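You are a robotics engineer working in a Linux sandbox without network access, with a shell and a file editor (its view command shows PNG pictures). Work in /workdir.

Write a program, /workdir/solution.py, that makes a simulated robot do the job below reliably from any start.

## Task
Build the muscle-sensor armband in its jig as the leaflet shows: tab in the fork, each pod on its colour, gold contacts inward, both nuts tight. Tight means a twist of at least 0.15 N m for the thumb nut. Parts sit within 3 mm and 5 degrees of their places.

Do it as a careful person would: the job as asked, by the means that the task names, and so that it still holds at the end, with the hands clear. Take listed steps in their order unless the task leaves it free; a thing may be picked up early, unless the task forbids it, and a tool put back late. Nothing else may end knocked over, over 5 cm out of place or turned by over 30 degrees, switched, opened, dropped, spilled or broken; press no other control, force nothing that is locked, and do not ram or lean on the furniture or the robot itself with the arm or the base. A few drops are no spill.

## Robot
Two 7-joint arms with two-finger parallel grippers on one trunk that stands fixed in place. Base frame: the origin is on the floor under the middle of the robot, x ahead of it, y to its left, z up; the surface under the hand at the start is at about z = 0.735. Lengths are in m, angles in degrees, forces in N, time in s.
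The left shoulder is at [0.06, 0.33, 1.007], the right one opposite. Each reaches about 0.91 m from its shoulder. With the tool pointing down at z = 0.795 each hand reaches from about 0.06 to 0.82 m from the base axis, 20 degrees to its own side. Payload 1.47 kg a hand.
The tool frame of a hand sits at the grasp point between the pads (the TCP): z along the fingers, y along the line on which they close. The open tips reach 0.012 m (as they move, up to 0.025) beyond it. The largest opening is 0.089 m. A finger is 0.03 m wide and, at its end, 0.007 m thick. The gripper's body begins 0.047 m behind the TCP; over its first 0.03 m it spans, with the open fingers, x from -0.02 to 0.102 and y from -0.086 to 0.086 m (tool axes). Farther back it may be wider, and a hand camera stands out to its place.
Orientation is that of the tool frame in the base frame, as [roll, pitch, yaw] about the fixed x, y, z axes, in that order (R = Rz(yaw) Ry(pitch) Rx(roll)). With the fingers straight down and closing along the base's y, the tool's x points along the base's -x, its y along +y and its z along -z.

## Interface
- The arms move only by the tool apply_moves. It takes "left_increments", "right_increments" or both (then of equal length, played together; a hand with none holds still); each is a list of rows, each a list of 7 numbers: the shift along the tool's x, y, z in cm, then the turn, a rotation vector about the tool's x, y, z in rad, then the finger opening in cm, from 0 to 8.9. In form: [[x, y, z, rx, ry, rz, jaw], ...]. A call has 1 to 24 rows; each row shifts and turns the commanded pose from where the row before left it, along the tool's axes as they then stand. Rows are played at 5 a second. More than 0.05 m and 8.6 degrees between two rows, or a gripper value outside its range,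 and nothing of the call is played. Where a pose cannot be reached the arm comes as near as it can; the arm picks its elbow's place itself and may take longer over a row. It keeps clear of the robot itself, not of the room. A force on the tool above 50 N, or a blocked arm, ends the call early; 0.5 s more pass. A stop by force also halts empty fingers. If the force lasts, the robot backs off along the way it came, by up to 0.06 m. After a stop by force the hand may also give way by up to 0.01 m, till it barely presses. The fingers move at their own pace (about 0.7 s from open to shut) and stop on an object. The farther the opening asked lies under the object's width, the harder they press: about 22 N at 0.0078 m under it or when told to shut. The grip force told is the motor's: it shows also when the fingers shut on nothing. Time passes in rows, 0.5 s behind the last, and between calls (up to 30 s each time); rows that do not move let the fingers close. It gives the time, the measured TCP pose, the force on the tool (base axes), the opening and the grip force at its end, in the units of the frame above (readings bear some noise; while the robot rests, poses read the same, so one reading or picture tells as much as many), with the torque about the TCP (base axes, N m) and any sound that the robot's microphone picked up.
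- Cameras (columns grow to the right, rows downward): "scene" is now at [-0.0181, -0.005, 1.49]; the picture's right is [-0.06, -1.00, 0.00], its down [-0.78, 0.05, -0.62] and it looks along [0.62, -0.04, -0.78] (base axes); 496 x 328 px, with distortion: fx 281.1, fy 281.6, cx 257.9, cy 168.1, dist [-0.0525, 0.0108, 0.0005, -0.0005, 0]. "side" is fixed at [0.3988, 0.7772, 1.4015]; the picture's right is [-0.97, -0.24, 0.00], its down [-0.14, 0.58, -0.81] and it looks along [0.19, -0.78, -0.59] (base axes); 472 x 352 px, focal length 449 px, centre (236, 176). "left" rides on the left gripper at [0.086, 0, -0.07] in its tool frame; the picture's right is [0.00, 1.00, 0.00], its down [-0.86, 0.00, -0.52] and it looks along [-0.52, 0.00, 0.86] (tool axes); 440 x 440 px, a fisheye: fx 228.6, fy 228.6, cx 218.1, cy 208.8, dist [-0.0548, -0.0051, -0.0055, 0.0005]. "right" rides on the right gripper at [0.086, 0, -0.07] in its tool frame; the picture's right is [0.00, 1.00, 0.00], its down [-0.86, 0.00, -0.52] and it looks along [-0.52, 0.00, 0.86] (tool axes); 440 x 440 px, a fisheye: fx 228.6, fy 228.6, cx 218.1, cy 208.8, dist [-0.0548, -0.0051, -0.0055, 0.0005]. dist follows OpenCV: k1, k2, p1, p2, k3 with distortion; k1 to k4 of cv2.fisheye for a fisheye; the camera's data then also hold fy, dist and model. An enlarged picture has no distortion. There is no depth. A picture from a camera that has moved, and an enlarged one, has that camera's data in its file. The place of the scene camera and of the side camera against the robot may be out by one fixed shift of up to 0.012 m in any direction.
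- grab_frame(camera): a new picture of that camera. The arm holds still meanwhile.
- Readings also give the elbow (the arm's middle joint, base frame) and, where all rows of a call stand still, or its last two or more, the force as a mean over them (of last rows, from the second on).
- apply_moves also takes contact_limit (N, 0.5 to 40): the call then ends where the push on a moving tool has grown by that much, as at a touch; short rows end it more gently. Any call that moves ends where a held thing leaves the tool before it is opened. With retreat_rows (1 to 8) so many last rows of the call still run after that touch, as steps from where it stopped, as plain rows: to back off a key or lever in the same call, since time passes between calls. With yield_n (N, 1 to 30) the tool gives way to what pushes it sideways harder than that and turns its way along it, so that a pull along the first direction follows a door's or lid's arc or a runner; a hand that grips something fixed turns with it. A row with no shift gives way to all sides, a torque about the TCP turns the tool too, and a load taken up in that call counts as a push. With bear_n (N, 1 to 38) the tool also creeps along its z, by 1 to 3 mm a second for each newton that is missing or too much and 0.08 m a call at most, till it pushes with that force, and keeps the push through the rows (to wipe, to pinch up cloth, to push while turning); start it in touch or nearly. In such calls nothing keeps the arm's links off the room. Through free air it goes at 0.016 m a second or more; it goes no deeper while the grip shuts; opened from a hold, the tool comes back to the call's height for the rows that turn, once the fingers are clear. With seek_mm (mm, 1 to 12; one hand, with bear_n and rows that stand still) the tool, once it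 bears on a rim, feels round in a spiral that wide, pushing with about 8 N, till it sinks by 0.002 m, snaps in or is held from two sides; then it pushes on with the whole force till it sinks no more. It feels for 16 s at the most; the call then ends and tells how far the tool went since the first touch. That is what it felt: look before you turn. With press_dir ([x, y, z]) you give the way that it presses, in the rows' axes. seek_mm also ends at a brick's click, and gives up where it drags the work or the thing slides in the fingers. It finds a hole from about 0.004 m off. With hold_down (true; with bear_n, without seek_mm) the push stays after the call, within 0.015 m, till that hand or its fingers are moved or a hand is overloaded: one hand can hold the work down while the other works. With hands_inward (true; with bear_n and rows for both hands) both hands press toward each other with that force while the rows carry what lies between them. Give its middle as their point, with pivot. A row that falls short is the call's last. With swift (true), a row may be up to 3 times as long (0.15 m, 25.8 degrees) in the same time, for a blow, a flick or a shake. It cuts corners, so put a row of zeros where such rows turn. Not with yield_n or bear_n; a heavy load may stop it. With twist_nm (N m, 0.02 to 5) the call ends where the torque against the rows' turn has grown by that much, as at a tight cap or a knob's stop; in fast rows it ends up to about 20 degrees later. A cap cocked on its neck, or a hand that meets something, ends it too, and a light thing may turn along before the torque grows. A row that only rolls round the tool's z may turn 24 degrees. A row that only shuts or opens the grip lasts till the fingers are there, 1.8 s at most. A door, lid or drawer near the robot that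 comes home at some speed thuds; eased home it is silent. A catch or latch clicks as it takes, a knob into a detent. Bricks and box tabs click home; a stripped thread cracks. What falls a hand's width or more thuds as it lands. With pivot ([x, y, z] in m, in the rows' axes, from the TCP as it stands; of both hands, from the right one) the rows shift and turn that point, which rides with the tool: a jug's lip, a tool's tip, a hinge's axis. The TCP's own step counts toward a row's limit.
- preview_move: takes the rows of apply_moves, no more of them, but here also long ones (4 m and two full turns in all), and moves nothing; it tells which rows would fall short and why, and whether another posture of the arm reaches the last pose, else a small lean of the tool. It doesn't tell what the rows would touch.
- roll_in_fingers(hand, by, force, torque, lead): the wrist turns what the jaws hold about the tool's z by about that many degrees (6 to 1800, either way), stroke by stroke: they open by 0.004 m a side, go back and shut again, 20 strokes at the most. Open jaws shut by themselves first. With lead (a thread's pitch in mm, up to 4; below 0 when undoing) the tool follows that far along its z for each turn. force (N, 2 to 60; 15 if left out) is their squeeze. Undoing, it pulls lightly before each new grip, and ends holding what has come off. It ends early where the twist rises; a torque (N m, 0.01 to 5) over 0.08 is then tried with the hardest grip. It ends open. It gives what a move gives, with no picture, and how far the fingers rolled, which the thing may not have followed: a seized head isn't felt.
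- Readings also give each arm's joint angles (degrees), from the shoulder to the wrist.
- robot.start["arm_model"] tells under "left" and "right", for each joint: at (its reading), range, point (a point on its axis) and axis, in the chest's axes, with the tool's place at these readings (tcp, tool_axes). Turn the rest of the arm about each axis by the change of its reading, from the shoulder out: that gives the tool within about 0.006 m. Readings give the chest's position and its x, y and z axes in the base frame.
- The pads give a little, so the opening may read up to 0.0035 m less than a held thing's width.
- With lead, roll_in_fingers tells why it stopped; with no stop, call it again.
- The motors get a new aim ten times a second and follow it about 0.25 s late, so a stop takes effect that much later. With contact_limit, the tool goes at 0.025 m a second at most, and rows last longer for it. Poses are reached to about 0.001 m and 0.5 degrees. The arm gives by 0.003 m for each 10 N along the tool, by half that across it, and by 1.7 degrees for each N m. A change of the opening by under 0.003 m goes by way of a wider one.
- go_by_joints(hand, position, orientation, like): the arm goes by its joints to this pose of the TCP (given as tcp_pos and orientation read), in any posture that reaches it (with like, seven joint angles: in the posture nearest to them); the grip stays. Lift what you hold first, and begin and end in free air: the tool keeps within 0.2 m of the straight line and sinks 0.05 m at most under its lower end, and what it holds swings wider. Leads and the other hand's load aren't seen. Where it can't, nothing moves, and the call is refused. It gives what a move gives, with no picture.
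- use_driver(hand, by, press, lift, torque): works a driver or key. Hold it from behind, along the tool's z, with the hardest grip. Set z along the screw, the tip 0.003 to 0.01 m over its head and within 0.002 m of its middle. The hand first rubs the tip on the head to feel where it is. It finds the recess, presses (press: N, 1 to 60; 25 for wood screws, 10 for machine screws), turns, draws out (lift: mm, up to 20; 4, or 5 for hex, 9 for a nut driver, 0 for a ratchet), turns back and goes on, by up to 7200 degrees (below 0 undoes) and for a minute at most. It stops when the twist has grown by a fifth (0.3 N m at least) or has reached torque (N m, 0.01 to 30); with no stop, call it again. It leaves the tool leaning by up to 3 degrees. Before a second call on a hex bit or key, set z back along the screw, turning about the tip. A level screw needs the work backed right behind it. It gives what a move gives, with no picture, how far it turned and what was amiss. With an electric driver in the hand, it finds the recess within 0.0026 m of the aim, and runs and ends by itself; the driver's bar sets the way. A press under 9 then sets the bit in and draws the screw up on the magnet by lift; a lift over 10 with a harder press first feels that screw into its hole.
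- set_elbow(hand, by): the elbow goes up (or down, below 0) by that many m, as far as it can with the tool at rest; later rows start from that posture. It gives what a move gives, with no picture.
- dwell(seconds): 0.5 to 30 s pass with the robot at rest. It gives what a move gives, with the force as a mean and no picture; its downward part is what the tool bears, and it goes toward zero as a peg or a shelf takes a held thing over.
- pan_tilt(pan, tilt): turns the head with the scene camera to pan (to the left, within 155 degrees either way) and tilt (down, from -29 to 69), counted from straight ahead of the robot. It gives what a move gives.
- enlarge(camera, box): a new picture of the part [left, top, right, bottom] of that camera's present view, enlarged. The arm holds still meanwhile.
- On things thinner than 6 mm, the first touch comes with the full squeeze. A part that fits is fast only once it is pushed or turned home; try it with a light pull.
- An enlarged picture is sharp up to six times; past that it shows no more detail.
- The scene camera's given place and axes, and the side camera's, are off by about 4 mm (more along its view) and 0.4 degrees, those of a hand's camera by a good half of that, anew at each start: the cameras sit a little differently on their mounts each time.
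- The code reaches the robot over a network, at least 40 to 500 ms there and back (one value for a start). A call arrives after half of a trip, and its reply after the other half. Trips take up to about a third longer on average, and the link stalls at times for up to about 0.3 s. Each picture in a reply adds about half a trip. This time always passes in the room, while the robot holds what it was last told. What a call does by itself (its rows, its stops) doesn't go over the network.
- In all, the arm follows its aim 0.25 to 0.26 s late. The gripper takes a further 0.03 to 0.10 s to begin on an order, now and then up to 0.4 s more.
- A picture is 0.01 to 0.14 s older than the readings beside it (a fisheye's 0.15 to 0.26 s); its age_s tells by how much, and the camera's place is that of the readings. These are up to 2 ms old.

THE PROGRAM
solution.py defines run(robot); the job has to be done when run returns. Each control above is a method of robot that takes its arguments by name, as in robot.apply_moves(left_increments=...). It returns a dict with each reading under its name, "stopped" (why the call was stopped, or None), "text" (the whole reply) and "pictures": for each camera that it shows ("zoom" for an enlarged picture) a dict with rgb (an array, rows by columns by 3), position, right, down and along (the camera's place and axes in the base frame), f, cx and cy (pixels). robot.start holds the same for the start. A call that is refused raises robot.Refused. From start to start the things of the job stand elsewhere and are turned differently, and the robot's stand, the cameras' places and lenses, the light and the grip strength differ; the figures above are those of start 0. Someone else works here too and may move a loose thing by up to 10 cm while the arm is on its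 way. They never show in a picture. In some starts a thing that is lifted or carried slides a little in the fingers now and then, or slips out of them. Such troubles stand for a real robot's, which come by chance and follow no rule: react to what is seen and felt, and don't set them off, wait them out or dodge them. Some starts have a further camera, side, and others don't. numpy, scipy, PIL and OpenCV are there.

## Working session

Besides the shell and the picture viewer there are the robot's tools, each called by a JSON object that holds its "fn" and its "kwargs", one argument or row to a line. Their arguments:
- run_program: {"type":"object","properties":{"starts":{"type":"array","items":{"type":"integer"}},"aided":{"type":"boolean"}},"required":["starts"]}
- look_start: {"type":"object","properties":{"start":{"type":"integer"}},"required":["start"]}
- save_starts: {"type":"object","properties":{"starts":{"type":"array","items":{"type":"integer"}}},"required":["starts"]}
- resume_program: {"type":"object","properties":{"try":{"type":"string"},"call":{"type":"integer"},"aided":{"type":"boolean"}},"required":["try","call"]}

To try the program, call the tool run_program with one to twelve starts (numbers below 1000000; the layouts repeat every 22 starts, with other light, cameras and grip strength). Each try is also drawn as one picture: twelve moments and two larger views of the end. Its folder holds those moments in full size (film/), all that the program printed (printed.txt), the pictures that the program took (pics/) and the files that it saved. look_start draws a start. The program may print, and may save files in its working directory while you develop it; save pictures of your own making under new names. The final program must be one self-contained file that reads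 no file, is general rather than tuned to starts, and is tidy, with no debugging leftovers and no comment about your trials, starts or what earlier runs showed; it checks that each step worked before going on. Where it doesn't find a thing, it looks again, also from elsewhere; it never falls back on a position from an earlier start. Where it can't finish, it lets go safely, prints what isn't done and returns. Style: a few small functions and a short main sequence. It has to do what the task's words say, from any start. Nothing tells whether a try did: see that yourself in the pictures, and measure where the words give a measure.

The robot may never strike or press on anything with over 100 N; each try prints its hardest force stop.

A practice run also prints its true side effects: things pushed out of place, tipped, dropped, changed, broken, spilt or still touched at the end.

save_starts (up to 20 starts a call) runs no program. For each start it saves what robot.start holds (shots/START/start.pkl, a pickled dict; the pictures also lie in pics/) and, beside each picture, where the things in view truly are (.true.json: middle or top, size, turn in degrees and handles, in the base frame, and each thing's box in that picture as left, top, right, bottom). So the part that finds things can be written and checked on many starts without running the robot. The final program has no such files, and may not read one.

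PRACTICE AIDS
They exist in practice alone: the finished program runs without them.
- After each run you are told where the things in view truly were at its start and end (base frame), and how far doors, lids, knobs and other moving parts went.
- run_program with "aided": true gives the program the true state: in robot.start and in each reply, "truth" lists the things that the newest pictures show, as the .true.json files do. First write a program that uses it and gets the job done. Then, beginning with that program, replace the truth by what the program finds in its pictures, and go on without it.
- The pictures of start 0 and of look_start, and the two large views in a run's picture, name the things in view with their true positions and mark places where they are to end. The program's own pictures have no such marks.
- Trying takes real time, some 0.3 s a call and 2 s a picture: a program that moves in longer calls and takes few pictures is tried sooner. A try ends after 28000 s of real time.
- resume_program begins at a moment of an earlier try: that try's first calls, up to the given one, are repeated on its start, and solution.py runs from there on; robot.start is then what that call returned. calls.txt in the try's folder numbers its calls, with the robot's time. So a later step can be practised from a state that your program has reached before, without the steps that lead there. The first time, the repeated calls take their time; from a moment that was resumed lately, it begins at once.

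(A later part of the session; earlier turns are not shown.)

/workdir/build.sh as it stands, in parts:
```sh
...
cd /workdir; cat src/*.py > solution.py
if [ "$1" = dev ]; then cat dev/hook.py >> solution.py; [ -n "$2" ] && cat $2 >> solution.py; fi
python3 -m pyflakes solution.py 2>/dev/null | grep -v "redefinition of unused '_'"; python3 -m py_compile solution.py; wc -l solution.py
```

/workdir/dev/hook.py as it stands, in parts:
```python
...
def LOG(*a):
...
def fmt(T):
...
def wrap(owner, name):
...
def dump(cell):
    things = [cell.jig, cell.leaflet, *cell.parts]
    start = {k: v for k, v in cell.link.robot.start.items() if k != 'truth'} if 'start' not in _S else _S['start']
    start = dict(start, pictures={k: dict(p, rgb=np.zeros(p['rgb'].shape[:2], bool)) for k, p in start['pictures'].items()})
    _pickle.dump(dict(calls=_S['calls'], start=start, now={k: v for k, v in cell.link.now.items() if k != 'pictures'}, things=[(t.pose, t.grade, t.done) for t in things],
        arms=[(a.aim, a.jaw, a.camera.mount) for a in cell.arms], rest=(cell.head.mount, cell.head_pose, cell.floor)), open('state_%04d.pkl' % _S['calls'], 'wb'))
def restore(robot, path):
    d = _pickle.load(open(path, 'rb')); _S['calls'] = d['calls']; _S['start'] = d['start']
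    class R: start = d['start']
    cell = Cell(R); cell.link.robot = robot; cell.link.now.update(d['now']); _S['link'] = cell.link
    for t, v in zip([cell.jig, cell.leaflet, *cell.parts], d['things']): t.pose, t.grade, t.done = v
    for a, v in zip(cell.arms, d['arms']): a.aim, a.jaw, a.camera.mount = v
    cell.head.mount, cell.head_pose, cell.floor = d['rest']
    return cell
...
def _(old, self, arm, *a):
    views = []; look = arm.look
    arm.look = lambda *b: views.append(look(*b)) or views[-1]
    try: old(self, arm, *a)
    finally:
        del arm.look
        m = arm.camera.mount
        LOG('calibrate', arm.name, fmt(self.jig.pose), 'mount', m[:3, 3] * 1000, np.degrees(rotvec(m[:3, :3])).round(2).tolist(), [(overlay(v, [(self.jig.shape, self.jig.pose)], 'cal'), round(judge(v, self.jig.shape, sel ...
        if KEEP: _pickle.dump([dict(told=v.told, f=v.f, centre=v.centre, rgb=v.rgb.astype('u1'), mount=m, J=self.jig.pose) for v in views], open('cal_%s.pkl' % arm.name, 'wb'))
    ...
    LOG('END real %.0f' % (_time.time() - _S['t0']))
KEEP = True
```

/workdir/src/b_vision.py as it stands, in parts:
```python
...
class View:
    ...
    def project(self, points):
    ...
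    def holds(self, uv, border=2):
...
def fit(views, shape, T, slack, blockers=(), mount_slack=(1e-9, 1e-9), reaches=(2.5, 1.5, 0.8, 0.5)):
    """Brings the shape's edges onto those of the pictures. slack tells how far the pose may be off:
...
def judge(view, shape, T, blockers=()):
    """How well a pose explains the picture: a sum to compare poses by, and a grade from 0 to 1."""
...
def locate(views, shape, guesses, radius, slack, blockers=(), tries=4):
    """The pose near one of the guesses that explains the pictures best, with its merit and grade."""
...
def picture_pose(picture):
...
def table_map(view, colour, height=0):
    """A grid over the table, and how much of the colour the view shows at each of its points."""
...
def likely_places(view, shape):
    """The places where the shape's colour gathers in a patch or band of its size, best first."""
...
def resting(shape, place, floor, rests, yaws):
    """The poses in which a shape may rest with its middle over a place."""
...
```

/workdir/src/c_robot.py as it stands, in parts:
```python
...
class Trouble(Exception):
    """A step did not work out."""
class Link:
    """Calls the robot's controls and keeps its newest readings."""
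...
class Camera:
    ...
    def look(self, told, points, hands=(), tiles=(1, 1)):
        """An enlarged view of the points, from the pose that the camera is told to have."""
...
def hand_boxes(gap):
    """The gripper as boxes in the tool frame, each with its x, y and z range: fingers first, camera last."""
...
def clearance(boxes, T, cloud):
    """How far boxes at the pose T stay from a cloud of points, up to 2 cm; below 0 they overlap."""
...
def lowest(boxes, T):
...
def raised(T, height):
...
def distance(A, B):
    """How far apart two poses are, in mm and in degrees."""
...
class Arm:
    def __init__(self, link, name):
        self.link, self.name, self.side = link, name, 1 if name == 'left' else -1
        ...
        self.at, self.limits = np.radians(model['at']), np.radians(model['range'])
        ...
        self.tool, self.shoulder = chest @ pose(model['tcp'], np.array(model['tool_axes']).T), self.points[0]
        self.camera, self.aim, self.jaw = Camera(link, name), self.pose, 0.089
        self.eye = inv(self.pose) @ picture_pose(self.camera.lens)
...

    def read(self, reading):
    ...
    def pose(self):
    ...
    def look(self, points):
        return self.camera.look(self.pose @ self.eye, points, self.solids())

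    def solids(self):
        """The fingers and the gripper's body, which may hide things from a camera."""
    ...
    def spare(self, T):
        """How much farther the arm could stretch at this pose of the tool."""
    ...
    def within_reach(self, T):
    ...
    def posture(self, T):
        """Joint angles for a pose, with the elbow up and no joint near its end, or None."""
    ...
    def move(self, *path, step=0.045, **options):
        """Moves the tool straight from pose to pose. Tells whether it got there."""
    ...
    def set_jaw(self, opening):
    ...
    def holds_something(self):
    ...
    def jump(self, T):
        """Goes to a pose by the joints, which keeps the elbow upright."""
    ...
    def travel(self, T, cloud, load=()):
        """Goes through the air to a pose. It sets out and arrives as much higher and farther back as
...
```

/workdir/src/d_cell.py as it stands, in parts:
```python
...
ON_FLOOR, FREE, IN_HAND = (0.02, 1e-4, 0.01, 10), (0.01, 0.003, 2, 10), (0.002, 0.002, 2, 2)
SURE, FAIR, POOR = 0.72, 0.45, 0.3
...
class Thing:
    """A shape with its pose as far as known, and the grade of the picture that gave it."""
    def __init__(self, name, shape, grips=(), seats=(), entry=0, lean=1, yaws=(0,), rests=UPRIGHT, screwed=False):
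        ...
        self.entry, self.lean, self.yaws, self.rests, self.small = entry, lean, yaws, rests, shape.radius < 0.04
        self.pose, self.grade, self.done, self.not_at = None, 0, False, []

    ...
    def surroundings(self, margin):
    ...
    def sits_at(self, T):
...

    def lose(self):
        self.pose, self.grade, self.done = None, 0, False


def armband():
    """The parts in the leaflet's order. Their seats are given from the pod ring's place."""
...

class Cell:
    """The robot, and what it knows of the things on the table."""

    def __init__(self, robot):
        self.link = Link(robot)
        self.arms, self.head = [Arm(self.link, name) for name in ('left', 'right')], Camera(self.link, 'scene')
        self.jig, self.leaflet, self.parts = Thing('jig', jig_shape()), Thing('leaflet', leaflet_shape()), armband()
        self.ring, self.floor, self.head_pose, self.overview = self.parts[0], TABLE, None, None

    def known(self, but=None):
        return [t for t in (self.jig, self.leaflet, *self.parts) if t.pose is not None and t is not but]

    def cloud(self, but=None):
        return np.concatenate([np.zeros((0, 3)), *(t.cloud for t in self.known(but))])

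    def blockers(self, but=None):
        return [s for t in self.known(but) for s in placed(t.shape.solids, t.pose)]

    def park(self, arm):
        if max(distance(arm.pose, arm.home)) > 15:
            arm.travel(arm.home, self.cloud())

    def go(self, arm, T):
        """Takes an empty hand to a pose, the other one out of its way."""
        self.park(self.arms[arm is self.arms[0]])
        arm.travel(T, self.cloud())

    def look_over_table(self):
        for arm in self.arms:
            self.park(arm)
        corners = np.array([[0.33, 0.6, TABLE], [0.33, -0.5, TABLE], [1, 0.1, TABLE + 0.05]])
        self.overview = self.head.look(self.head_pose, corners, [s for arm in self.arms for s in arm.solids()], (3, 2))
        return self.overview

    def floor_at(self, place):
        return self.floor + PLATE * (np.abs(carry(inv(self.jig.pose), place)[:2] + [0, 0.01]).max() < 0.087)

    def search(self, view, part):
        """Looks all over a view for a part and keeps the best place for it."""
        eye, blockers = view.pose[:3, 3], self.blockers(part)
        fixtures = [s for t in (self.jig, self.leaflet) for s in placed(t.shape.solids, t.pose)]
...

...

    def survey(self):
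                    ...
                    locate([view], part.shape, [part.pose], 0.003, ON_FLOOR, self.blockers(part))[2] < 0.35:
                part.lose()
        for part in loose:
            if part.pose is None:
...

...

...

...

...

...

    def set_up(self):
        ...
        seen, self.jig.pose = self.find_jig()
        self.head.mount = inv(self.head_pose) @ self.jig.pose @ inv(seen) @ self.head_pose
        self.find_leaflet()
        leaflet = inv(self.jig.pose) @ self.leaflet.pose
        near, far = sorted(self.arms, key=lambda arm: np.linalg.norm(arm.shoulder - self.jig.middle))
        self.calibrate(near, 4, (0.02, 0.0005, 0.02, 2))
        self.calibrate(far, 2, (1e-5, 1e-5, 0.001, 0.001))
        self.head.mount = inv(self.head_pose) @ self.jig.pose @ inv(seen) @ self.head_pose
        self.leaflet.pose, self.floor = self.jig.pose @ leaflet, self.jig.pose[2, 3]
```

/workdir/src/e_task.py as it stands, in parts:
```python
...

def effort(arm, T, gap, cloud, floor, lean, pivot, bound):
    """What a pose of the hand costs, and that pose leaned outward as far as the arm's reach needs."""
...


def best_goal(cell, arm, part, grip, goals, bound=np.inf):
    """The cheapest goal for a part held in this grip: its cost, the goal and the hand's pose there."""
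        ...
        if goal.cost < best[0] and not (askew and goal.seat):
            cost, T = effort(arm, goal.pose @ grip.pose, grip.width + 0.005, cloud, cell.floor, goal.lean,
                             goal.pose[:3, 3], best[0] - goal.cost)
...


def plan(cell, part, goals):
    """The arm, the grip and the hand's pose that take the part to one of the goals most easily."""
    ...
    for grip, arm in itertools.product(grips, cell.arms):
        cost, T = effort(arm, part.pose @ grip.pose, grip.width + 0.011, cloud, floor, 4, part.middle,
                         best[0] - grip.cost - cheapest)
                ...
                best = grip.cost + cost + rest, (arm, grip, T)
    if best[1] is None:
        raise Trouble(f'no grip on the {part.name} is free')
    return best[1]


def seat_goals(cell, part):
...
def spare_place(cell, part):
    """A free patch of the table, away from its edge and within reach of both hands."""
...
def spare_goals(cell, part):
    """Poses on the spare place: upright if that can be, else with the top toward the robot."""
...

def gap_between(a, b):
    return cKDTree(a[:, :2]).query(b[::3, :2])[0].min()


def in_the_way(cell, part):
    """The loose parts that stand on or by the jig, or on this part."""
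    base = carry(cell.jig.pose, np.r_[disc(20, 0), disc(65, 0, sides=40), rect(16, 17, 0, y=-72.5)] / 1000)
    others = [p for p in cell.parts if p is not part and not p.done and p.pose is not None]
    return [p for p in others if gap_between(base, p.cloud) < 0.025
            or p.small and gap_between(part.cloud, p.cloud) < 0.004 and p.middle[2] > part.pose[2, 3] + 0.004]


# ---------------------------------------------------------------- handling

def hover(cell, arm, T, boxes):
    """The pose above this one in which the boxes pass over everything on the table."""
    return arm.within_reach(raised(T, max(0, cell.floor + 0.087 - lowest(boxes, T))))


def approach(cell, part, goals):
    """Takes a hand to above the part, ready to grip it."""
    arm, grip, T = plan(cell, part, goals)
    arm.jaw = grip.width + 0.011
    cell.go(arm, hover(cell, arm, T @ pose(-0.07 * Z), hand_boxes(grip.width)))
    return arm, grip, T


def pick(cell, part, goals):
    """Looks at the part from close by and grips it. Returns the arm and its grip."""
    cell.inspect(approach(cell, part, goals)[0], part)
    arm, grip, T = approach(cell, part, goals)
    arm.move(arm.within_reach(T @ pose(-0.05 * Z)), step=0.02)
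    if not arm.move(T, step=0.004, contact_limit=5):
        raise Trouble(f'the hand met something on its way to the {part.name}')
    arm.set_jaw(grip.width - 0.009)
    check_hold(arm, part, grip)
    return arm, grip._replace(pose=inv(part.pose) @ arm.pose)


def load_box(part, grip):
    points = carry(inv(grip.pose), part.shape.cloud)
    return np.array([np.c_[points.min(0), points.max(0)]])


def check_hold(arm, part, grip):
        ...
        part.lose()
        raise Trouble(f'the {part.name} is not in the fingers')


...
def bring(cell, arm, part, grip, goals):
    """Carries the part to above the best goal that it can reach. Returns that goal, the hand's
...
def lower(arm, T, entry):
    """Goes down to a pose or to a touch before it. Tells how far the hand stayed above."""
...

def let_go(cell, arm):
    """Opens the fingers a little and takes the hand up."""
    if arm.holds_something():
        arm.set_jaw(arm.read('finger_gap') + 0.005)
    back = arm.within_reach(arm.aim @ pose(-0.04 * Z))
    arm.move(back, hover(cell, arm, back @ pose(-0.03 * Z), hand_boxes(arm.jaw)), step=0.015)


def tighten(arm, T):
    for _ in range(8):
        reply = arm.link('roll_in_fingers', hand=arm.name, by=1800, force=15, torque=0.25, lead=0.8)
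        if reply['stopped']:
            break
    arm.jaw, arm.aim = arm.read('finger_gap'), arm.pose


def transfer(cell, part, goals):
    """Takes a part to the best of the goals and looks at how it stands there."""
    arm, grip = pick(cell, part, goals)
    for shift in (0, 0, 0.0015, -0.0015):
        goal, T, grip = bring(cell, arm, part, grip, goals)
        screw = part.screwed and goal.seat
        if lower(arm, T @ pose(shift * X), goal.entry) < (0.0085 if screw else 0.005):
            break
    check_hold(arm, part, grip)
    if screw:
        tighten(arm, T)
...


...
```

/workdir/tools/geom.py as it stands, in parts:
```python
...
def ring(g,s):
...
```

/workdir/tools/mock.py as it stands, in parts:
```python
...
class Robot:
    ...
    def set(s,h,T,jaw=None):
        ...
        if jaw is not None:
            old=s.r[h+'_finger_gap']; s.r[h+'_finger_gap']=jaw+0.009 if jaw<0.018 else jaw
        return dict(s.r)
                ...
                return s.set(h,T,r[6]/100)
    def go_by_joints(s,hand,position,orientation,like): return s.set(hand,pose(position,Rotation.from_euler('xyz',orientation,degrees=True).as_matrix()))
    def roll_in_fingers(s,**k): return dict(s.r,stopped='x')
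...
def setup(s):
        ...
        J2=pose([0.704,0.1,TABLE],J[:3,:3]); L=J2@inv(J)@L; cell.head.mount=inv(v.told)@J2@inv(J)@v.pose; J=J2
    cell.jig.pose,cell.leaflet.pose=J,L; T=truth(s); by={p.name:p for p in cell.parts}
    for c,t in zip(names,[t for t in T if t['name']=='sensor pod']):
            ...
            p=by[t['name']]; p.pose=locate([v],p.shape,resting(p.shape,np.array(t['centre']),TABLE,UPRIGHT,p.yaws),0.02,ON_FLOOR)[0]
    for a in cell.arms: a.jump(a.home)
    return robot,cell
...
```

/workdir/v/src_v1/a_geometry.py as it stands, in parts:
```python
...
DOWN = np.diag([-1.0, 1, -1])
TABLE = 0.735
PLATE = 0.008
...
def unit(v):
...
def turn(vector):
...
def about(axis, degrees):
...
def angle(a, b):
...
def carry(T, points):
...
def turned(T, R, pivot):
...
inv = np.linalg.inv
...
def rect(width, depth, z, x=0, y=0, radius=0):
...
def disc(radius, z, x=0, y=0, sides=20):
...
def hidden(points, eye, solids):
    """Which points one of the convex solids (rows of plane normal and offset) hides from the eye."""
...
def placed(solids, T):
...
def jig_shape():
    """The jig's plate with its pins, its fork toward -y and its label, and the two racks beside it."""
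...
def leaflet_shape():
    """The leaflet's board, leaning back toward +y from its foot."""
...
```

View /workdir/v/m.jpg

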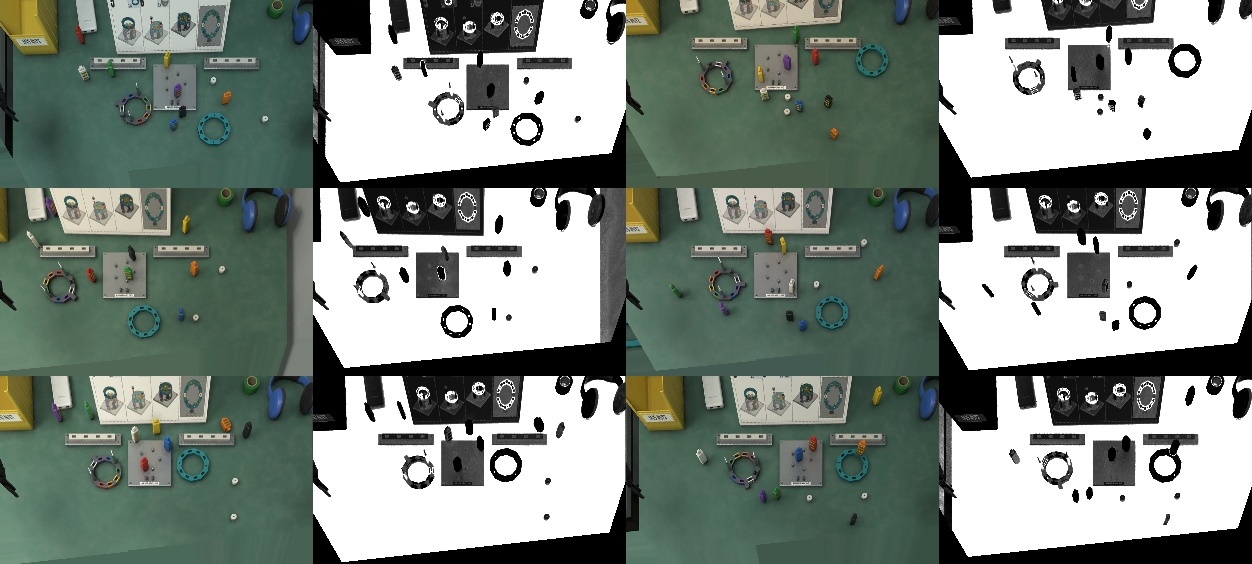

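```bash
cd /workdir && python3 - <<'E'
def sub(path, a, b):
    s=open(path).read(); assert a in s, (path,a); open(path,'w').write(s.replace(a,b,1))
def between(path, a, b, new):
    s=open(path).read(); i=s.index(a); k=s.index(b,i) if b else len(s); open(path,'w').write(s[:i]+new+s[k:])
p='src/c_robot.py'
sub(p,'''        return self.camera.look(self.pose @ self.eye, points, self.solids())''','''        """An enlarged view of the points, taken once the arm has settled."""
        self.link('dwell', seconds=1)
        return self.camera.look(self.pose @ self.eye, points, self.solids())''')
p='src/d_cell.py'
sub(p,"self.pose, self.grade, self.done, self.not_at = None, 0, False, []","self.pose, self.grade, self.done, self.last_at, self.not_at = None, 0, False, [], []")
sub(p,'''    def lose(self):
''','''    def lose(self):
        self.last_at = [] if self.pose is None else [self.middle]
''')
between(p,"class Cell:",None,'''class Cell:
    """The robot, and what it knows of the things on the table."""

    def __init__(self, robot):
        self.link = Link(robot)
        self.arms, self.head = [Arm(self.link, name) for name in ('left', 'right')], Camera(self.link, 'scene')
        self.jig, self.leaflet, self.parts = Thing('jig', jig_shape()), Thing('leaflet', leaflet_shape()), armband()
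        self.ring, self.floor, self.head_pose, self.overview = self.parts[0], TABLE, None, None
        self.wall = self.clutter = np.zeros((0, 3))

    def known(self, but=None):
        return [t for t in (self.jig, self.leaflet, *self.parts) if t.pose is not None and t is not but]

    def cloud(self, but=None):
        return np.concatenate([self.wall, *(t.cloud for t in self.known(but))])

    def blockers(self, but=None):
        return [s for t in self.known(but) for s in placed(t.shape.solids, t.pose)]

    def park(self, arm):
        if max(distance(arm.pose, arm.home)) > 15:
            arm.travel(arm.home, self.cloud())

    def go(self, arm, T):
        """Takes an empty hand to a pose, the other one out of its way."""
        self.park(self.arms[arm is self.arms[0]])
        arm.travel(T, self.cloud())

    def look_over_table(self):
        for arm in self.arms:
            self.park(arm)
        corners = np.array([[0.33, 0.6, TABLE], [0.33, -0.5, TABLE], [1, 0.1, TABLE + 0.05]])
        self.overview = self.head.look(self.head_pose, corners, [s for arm in self.arms for s in arm.solids()], (3, 2))
        return self.overview

    def poses_to_look_from(self, arm, point, range_):
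        """Poses of a hand, all round a point, from which its camera looks at that point."""
        cloud, out = np.r_[self.cloud(), self.clutter], unit(np.cross(point - arm.shoulder, Z))
        for lean, yaw in itertools.product((0, 15, 30, 45), range(0, 360, 30)):
            R = about(out, lean) @ about(Z, yaw) @ DOWN
            T = pose(point - R @ carry(arm.eye, range_ * Z), R)
            if arm.spare(T) > 0.01 and lowest(hand_boxes(0.089), T) > self.floor + 0.095 \\
                    and clearance(hand_boxes(0.089), T, cloud) > 0.019 and arm.posture(T) is not None:
                yield T

    def tour(self, arm, point, count):
        """Takes a hand to so many poses, as unlike as can be, from which it looks at a point."""
        poses, used = list(self.poses_to_look_from(arm, point, 0.26)), []
        for _ in range(min(count, len(poses))):
            used.append(max(poses, key=lambda T: min((distance(T, U)[1] for U in used), default=0)
                            - angle(T[:3, 2], -Z) / 3))
            self.go(arm, used[-1])
            yield

    def nearest_arm(self, point):
        return min(self.arms, key=lambda arm: np.linalg.norm(arm.shoulder - point))

    def two_views(self, arm, points):
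        """Views of the points from a little to the left and to the right of where a hand is."""
        here, views = arm.aim, []
        for side in (-0.04, 0.04):
            T = arm.within_reach(here @ pose(side * Y))
            arm.move(T if clearance(hand_boxes(arm.jaw), T, self.cloud()) > 0.005 else here, step=0.02)
            views.append(arm.look(points))
        return views

    def rest_poses(self, part, place):
        """How a part may rest at a place: on the table, on the jig's plate or on what is built there."""
        x, y, _ = carry(inv(self.jig.pose), place)
        heights = [PLATE * (max(abs(x), abs(y + 0.01)) < 0.087)]
        if self.ring.done and np.hypot(x, y) < 0.06 + part.shape.radius and part.shape.colour in ('teal', 'white'):
            heights.append(0.062)
        return [T for h in heights for T in resting(part.shape, place, self.floor + h, part.rests, part.yaws)]

    def may_be_at(self, part, place):
        taken = [t.middle for t in self.known(part) if t.grade > SURE and t.small and part.small]
        return np.linalg.norm((place - self.nearest_arm(place).shoulder)[:2]) < 0.92 and \\
            all(np.linalg.norm(place - p) > 0.014 for p in taken + part.not_at)

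    def search(self, view, part):
        """Looks all over a view for a part and keeps the best place for it."""
        eye, blockers = view.pose[:3, 3], self.blockers(part)
        fixtures = [s for t in (self.jig, self.leaflet) for s in placed(t.shape.solids, t.pose)]
        places = (p for p in likely_places(view, part.shape)
                  if self.may_be_at(part, p) and not hidden(p[None] + PLATE * Z, eye, [*blockers, *view.hands])[0])
        for place in itertools.chain(part.last_at, places):
            guesses = self.rest_poses(part, place)
            if view.holds(view.project(carry(guesses[0], part.shape.middle))):
                T, _, grade = locate([view], part.shape, guesses, 0.03, ON_FLOOR, blockers, 3)
                middle = carry(T, part.shape.middle)
                if grade > max(part.grade, 0.2) and self.may_be_at(part, middle) \\
                        and not hidden(middle[None], eye, fixtures)[0]:
                    part.pose, part.grade = T, grade
            if part.grade > SURE:
                break

    def survey(self):
        """Sees whether the loose parts are still where they were, and seeks those that are not."""
        view = self.look_over_table()
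        loose = sorted((p for p in self.parts if not p.done), key=lambda p: (p.small, p.shape.colour == 'white'))
        for part in loose:
            if part.pose is not None and \\
                    locate([view], part.shape, [part.pose], 0.003, ON_FLOOR, self.blockers(part))[2] < 0.35:
                part.lose()
        for part in loose:
            if part.pose is None:
                self.search(view, part)

    def seek(self, part):
        """Looks with the hands' cameras for a part that the head's camera does not show well."""
        around = [self.jig.middle + [x, y, 0] for x in (0.08, -0.2) for y in (0.25, -0.25)]
        for point in (*part.last_at, self.jig.middle, *around):
            arm, point = self.nearest_arm(point), np.r_[point[:2], self.floor + 0.02]
            for _ in self.tour(arm, point, 2 * (part.grade < FAIR)):
                self.search(arm.look(point + disc(0.16, 0)), part)
        if part.pose is None:
            part.not_at = []
            raise Trouble(f'the {part.name} is not to be found')

    def inspect(self, arm, part):
        """Finds the exact pose of a part that a hand is above."""
        views, shape, blockers = self.two_views(arm, part.surroundings(0.014)), part.shape, self.blockers(part)
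        T, _, grade = locate(views, shape, [part.pose, *self.rest_poses(part, part.middle)], 0.02, FREE, blockers, 5)
        for _ in range(3):
            if grade < 0.55:
                guesses = [turned(T, turn(0.005 / shape.radius * np.array(tip)), carry(T, shape.middle))
                           for tip in itertools.product((0, -1, 1, -2, 2), (0, -1, 1, -2, 2), (0, -1, 1))]
                T, _, grade = locate(views, shape, guesses, 0.015, FREE, blockers)
        if grade < 0.4:
            part.not_at.append(part.middle)
            part.lose()
            raise Trouble(f'the {part.name} is not where it seemed to be')
        part.pose, part.grade, part.last_at, part.not_at = T, 1, [], []

    def find_jig(self):
        """The jig's pose as the head's camera shows it, and that pose brought to the table's height."""
        view, shape = self.look_over_table(), self.jig.shape
        for place in itertools.islice(likely_places(view, shape), 4):
            guesses = [pose([*place[:2], TABLE + h], about(Z, a)) for h in (-0.016, 0, 0.016) for a in range(-110, -69, 2)]
            seen, _, grade = locate([view], shape, guesses, 0.06, (0.02, 0.02, 0.4, 5), tries=2)
            if grade > FAIR:
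                eye, ray = view.pose[:3, 3], (seen - view.pose)[:3, 3]
                yaw = np.degrees(np.arctan2(seen[1, 0], seen[0, 0]))
                return seen, pose(eye + ray * (TABLE - eye[2]) / ray[2], about(Z, yaw))
        raise Trouble('the jig is not to be seen')

    def find_obstacles(self):
        """Finds the leaflet, the wall at the table's right edge, and other bulky things on the table."""
        behind = self.jig.pose @ pose(0.16 * Y)
        view = self.head.look(self.head_pose, carry(behind, 1.3 * self.leaflet.shape.cloud - 0.05 * Y))
        guesses = [behind @ pose(R=about(Z, a)) for a in range(-10, 11, 2)]
        found = locate([view], self.leaflet.shape, guesses, 0.08, (0.02, 1e-4, 0.2, 5), tries=2)[0]
        self.leaflet.pose, view = found @ pose(-0.004 * Y), self.overview
        grid, table = table_map(view, 'table')
        edge = grid[np.argmax((table[:, 25:125] > 0.5).mean(1) > 0.3), 0, 1]
        self.wall = np.mgrid[0.2:1:0.02, edge:edge + 0.01, TABLE:TABLE + 0.4:0.02].reshape(3, -1).T
        covered = hidden(grid.reshape(-1, 3), view.pose[:3, 3], [*self.blockers(), *view.hands]).reshape(table.shape)
        other = np.uint8((table < 0.5) & view.holds(view.project(grid)) & ~covered)
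        bulky = grid[::3, ::3][cv2.morphologyEx(other, cv2.MORPH_OPEN, np.ones((12, 12)))[::3, ::3] > 0]
        self.clutter = np.concatenate([bulky + height * Z for height in (0.02, 0.05, 0.08, 0.11, 0.14)])

    def calibrate(self, arm, count, slack):
        """Fits the jig's pose and the mount of a hand's camera to views from several sides."""
        jig, views, blockers = self.jig, [], self.blockers(self.jig)
        for _ in self.tour(arm, jig.middle, count):
            views += self.two_views(arm, carry(jig.pose, rect(210, 210, 8, y=-10) / 1000))
        if not views:
            raise Trouble(f'the {arm.name} camera cannot get to the jig')
        seen = [locate([view], jig.shape, [jig.pose], 0.03, (0.02, 0.01, 0.3, 2), blockers)[0] for view in views]
        shift = np.median(seen - jig.pose, 0)[:3, 3] * [1, 1, 0] * (slack[0] > 0.001)
        jig.pose = fit(views, jig.shape, pose(shift) @ jig.pose, slack, blockers, (0.002, 0.1),
                       (6, 5, 4, 3, 2, 1.5, 1, 0.8, 0.5, 0.5))
        if np.mean([judge(view, jig.shape, jig.pose, blockers)[1] for view in views]) < 0.4:
            raise Trouble(f'the {arm.name} camera does not show the jig as it should')

    def set_up(self):
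        """Finds the jig and the obstacles, and brings the three cameras into line on the jig."""
        for arm in self.arms:
            arm.jump(arm.home)
        self.link('pan_tilt', pan=6, tilt=49)
        self.head_pose = picture_pose(self.link('grab_frame', camera='scene')['pictures']['scene'])
        seen, self.jig.pose = self.find_jig()
        near = self.nearest_arm(self.jig.middle)
        for arm, count, slack in ((near, 3, (0.02, 0.0002, 0.005, 2)), (self.arms[near is self.arms[0]], 3, FIXED), (None,) * 3):
            self.head.mount = inv(self.head_pose) @ self.jig.pose @ inv(seen) @ self.head_pose
            if arm is None or arm is near:
                if arm is None:
                    self.look_over_table()
                self.find_obstacles()
            if arm:
                self.calibrate(arm, count, slack)
        self.floor = self.jig.pose[2, 3]
''')
between(p,"        near = self.nearest_arm(self.jig.middle)",None,'''        self.head.mount = inv(self.head_pose) @ self.jig.pose @ inv(seen) @ self.head_pose
        self.find_obstacles()
        near, leaflet = self.nearest_arm(self.jig.middle), inv(self.jig.pose) @ self.leaflet.pose
        self.calibrate(near, 3, (0.02, 0.0002, 0.005, 2))
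        self.leaflet.pose, self.floor = self.jig.pose @ leaflet, self.jig.pose[2, 3]
        self.head.mount = inv(self.head_pose) @ self.jig.pose @ inv(seen) @ self.head_pose
        self.calibrate(self.arms[near is self.arms[0]], 2, (1e-5, 1e-5, 0.001, 0.001))
''')
p='src/e_task.py'
between(p,"def effort(","def best_goal",'''def effort(cell, arm, T, gap, cloud, floor, lean, pivot, bound):
    """What a pose of the hand costs, and that pose leaned outward as far as the arm's reach needs."""
    axis, boxes = unit(np.cross(T[:3, 3] - arm.shoulder, Z)), hand_boxes(gap)
    for degrees in range(lean + 1):
        P = turned(T, about(axis, degrees), pivot)
        if min(arm.spare(P), arm.spare(raised(P, 0.06))) > 0:
            tilt, (mm, turning) = angle(P[:3, 2], -Z), distance(arm.aim, P)
            cost = tilt / 8 + degrees + mm / 300 + turning / 150
            room = clearance(boxes, P, cloud) if cost < bound and tilt < 65 and lowest(boxes, P) > floor + 0.001 else 0
            if room > 0.0003:
                cost += 0.006 / (room + 0.0005) + 100 * (0.02 - clearance(boxes, P, cell.clutter))
                q = arm.posture(P) if cost < bound else None
                if q is not None:
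                    return cost + max(0, abs(q[6]) - 2.4) * 10, P
            break
    return np.inf, None


''')
sub(p,"effort(arm, goal.pose @ grip.pose,","effort(cell, arm, goal.pose @ grip.pose,")
sub(p,"effort(arm, part.pose @ grip.pose,","effort(cell, arm, part.pose @ grip.pose,")
sub(p,'''    if best[1] is None:
        raise Trouble(f'no grip on the {part.name} is free')
''','')
between(p,"def gap_between(","# ---------------------------------------------------------------- handling",'''def gap_between(a, b):
    return cKDTree(a[:, :2]).query(b[::3, :2])[0].min()


def next_job(cell, part):
    """What to move next and where to: what stands by the jig or on the part, then the part itself,
    then what keeps the hands from these."""
    base = carry(cell.jig.pose, np.r_[disc(20, 0), disc(65, 0, sides=40), rect(16, 17, 0, y=-72.5)] / 1000)
    others = [p for p in cell.parts if p is not part and not p.done and p.pose is not None]
    first = [p for p in others if gap_between(base, p.cloud) < 0.025 and not (p.screwed and part.screwed)
             or gap_between(part.cloud, p.cloud) < 0.003 and p.small and p.middle[2] > part.pose[2, 3] + 0.004]
    wanted = [*sorted(first, key=lambda p: p.middle[0]), part]
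    for mover in wanted + [p for p in others if any(gap_between(w.cloud, p.cloud) < 0.05 for w in wanted)]:
        goals = seat_goals(cell, part) * (mover is part) + spare_goals(cell, mover)
        if plan(cell, mover, goals):
            return mover, goals
    for _ in cell.tour(cell.nearest_arm(part.middle), part.middle, 1):
        cell.inspect(cell.nearest_arm(part.middle), part)
    raise Trouble(f'no grip on the {part.name} is free')


''')
between(p,"def approach(","def load_box",'''def approach(cell, part, goals):
    """Takes a hand to above the part, ready to grip it."""
    way = plan(cell, part, goals)
    if way is None:
        raise Trouble(f'no grip on the {part.name} is free')
    arm, grip, T = way
    cell.go(arm, hover(cell, arm, T @ pose(-0.07 * Z), hand_boxes(grip.width)))
    arm.jaw = grip.width + 0.011
    return way


def pick(cell, part, goals):
    """Grips the part. Returns the arm and its grip."""
    arm, grip, T = approach(cell, part, goals)
    arm.move(arm.within_reach(T @ pose(-0.05 * Z)), step=0.01)
    if not arm.move(T, step=0.004, contact_limit=5):
        raise Trouble(f'the hand met something on its way to the {part.name}')
    arm.set_jaw(grip.width - 0.009)
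    arm.load = part, inv(arm.pose) @ part.pose
    check_hold(arm, part, grip)
    return arm, grip._replace(pose=inv(part.pose) @ arm.pose)


''')
sub(p,'''        part.lose()
        raise Trouble(f'the {part.name} is not in the fingers')''','''        raise Trouble(f'the {part.name} is not in the fingers')''')
between(p,"def let_go(","def tighten",'''def let_go(cell, arm):
    """Opens the fingers a little and takes the hand up."""
    if arm.load:
        arm.load = None
        arm.set_jaw(arm.read('finger_gap') + 0.005)
    back = arm.within_reach(arm.aim @ pose(-0.04 * Z))
    arm.move(back, hover(cell, arm, back @ pose(-0.03 * Z), hand_boxes(arm.jaw)), step=0.015)


def recover(cell, arm):
    """After trouble: puts down what the hand still holds, on a free patch, and takes the hand up."""
    if arm.load:
        part, held = arm.load
        if arm.holds_something():
            boxes = np.array([*hand_boxes(arm.jaw), *load_box(part, inv(held))])
            T = pose(spare_place(cell, part) - arm.aim[:3, :3] @ held[:3, 3], arm.aim[:3, :3])
            arm.move(hover(cell, arm, arm.aim, boxes), step=0.015)
            arm.travel(hover(cell, arm, T, boxes), cell.cloud(part), boxes[-1:])
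            arm.move(raised(arm.aim, cell.floor - lowest(boxes[:-1], arm.aim)), step=0.002, contact_limit=3)
        part.pose = arm.pose @ held
        part.lose()
    if max(distance(arm.pose, arm.home)) > 15:
        let_go(cell, arm)


''')
sub(p,'''def load_box(part, grip):
    points = carry(inv(grip.pose), part.shape.cloud)''','''def load_box(part, hand):
    points = carry(inv(hand), part.shape.cloud)''')
s=open(p).read().replace("load_box(part, grip)","load_box(part, grip.pose)"); open(p,'w').write(s)
between(p,"def transfer(",None,'''def is_seated(part, goals):
    return any(goal.seat and part.sits_at(goal.pose) for goal in goals) and not part.screwed


def transfer(cell, part, goals):
    """Takes a part to the best of the goals and looks at how it stands there."""
    cell.inspect(approach(cell, part, goals)[0], part)
    if is_seated(part, goals):
        part.done = True
        return
    arm, grip = pick(cell, part, goals)
    for shift in (0, 0, 0.0015, -0.0015):
        goal, T, grip = bring(cell, arm, part, grip, goals)
        screw = part.screwed and goal.seat
        left = lower(arm, T @ pose(shift * X), goal.entry)
        check_hold(arm, part, grip)
        if left < (0.0085 if screw else 0.005):
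            break
    if screw:
        tighten(arm, T)
    let_go(cell, arm)
    part.pose = goal.pose
    cell.inspect(arm, part)
    part.done = goal.seat and part.sits_at(goal.pose)


def assemble(cell, part):
    for _ in range(10):
        try:
            cell.survey()
            if part.grade < FAIR:
                cell.seek(part)
            transfer(cell, *next_job(cell, part))
        except Trouble as trouble:
            print(f'Trying again: {trouble}.')
            for arm in cell.arms:
                recover(cell, arm)
        if part.done:
            return
    raise Trouble(f'the {part.name} does not go into its place')


def run(robot):
    cell = Cell(robot)
    try:
        cell.set_up()
        for part in cell.parts:
            assemble(cell, part)
        print('The armband is built.')
    except Trouble as trouble:
        print(f'Gave up: {trouble}. Not done:', ', '.join(p.name for p in cell.parts if not p.done))
    for arm in cell.arms:
        cell.park(arm)
''')
sub('src/c_robot.py',"self.camera, self.aim, self.jaw = Camera(link, name), self.pose, 0.089","self.camera, self.aim, self.jaw, self.load = Camera(link, name), self.pose, 0.089, None")
sub('src/d_cell.py',"    def seek(self, part):","    def seek(self, part):")
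h='dev/hook.py'
sub(h,"rest=(cell.head.mount, cell.head_pose, cell.floor)","rest=(cell.head.mount, cell.head_pose, cell.floor, cell.wall, cell.clutter)")
sub(h,"cell.head.mount, cell.head_pose, cell.floor = d['rest']","cell.head.mount, cell.head_pose, cell.floor, cell.wall, cell.clutter = d['rest']")
sub(h,"things=[(t.pose, t.grade, t.done) for t in things]","things=[(t.pose, t.grade, t.done, t.last_at, t.not_at) for t in things]")
sub(h,"t.pose, t.grade, t.done = v","t.pose, t.grade, t.done, t.last_at, t.not_at = v")
s=open(h).read().replace("round(judge(v, self.jig.shape, self.jig.pose)[1], 2))","'%.2f' % judge(v, self.jig.shape, self.jig.pose)[1])").replace("KEEP = True","""@wrap(Cell, 'seek')
def _(old, self, part):
    LOG('SEEK', part.name, part.grade, fmt(part.pose), part.last_at)
    try: old(self, part)
    finally: LOG('  sought', '%.2f' % part.grade, fmt(part.pose))
KEEP = True""")
open(h,'w').write(s)
s=open('tools/mock.py').read()
s=s.replace("    cell.jig.pose,cell.leaflet.pose=J,L;","    cell.jig.pose=J; cell.head.look=lambda *a:v; cell.head_pose=v.told; cell.find_obstacles(); cell.leaflet.pose=L@pose(-0.004*Y); print('wall',cell.wall[0,1],'clutter',len(cell.clutter))\n    if 0: pass\n   ")
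s=s.replace("    for a in cell.arms: a.jump(a.home)","    for p in cell.parts: p.grade=1\n    for a in cell.arms: a.jump(a.home)")
s=s.replace("if jaw<0.018 else jaw","if jaw<0.018 and s.cell.arms[h=='right'].jaw<0.018 else jaw")
s=s.replace("def go_by_joints(s,hand,position,orientation,like): return s.set(","def go_by_joints(s,hand,position,orientation,like): s.t+=3; return s.set(")
open('tools/mock.py','w').write(s)
E
./build.sh dev; OMP_NUM_THREADS=1 timeout 500 python3 tools/mock.py 2
```

```text
1330 solution.py
wall -0.44599999999999995 clutter 2835
start 2 [0.654 0.201 0.735] [34, 16]
  green pod   [0.627 0.177] -> [0.486 0.254] left  w26 gtilt 0 tilt 0 c0.0  0.6s
  black pod   [0.703 0.165] -> [0.562 0.034] left  w17 gtilt 0 tilt 0 c0.0  0.9s
  pod ring    [0.6   0.459] -> SEAT left  w18 gtilt 0 tilt 0 c0.0  0.3s
  green pod   [0.486 0.254] -> SEAT left  w17 gtilt 0 tilt 0 c0.0  0.8s
  yellow pod  [ 0.822 -0.043] -> SEAT left  w17 gtilt 30 tilt 34 c4.2  1.4s
  orange pod  [ 0.652 -0.073] -> SEAT left  w17 gtilt 0 tilt 1 c0.0  2.2s
  red pod     [0.626 0.322] -> SEAT left  w17 gtilt 0 tilt 0 c0.0  1.2s
  black pod   [0.562 0.034] -> SEAT left  w17 gtilt 0 tilt 0 c0.0  0.6s
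  white pod   [0.763 0.545] -> SEAT left  w17 gtilt 0 tilt 4 c0.0  1.9s
  purple pod  [0.889 0.476] -> [0.486 0.254] left  w17 gtilt 45 tilt 45 c0.0  1.0s
  purple pod  [0.486 0.254] -> SEAT left  w17 gtilt 0 tilt 0 c0.0  0.9s
  blue pod    [ 0.476 -0.023] -> SEAT left  w17 gtilt 0 tilt 0 c0.0  1.5s
  top ring    [0.461 0.124] -> SEAT left  w18 gtilt 0 tilt 0 c0.0  0.8s
  first nut   [ 0.474 -0.082] -> SEAT left  w22 gtilt 0 tilt 0 c0.0  1.4s
  second nut  [ 0.665 -0.185] -> [0.534 0.03 ] right w22 gtilt 0 tilt 0 c0.0  1.2s
  second nut  [0.534 0.03 ] -> SEAT left  w22 gtilt 0 tilt 0 c0.0  1.5s
time 446.69999999999135
```

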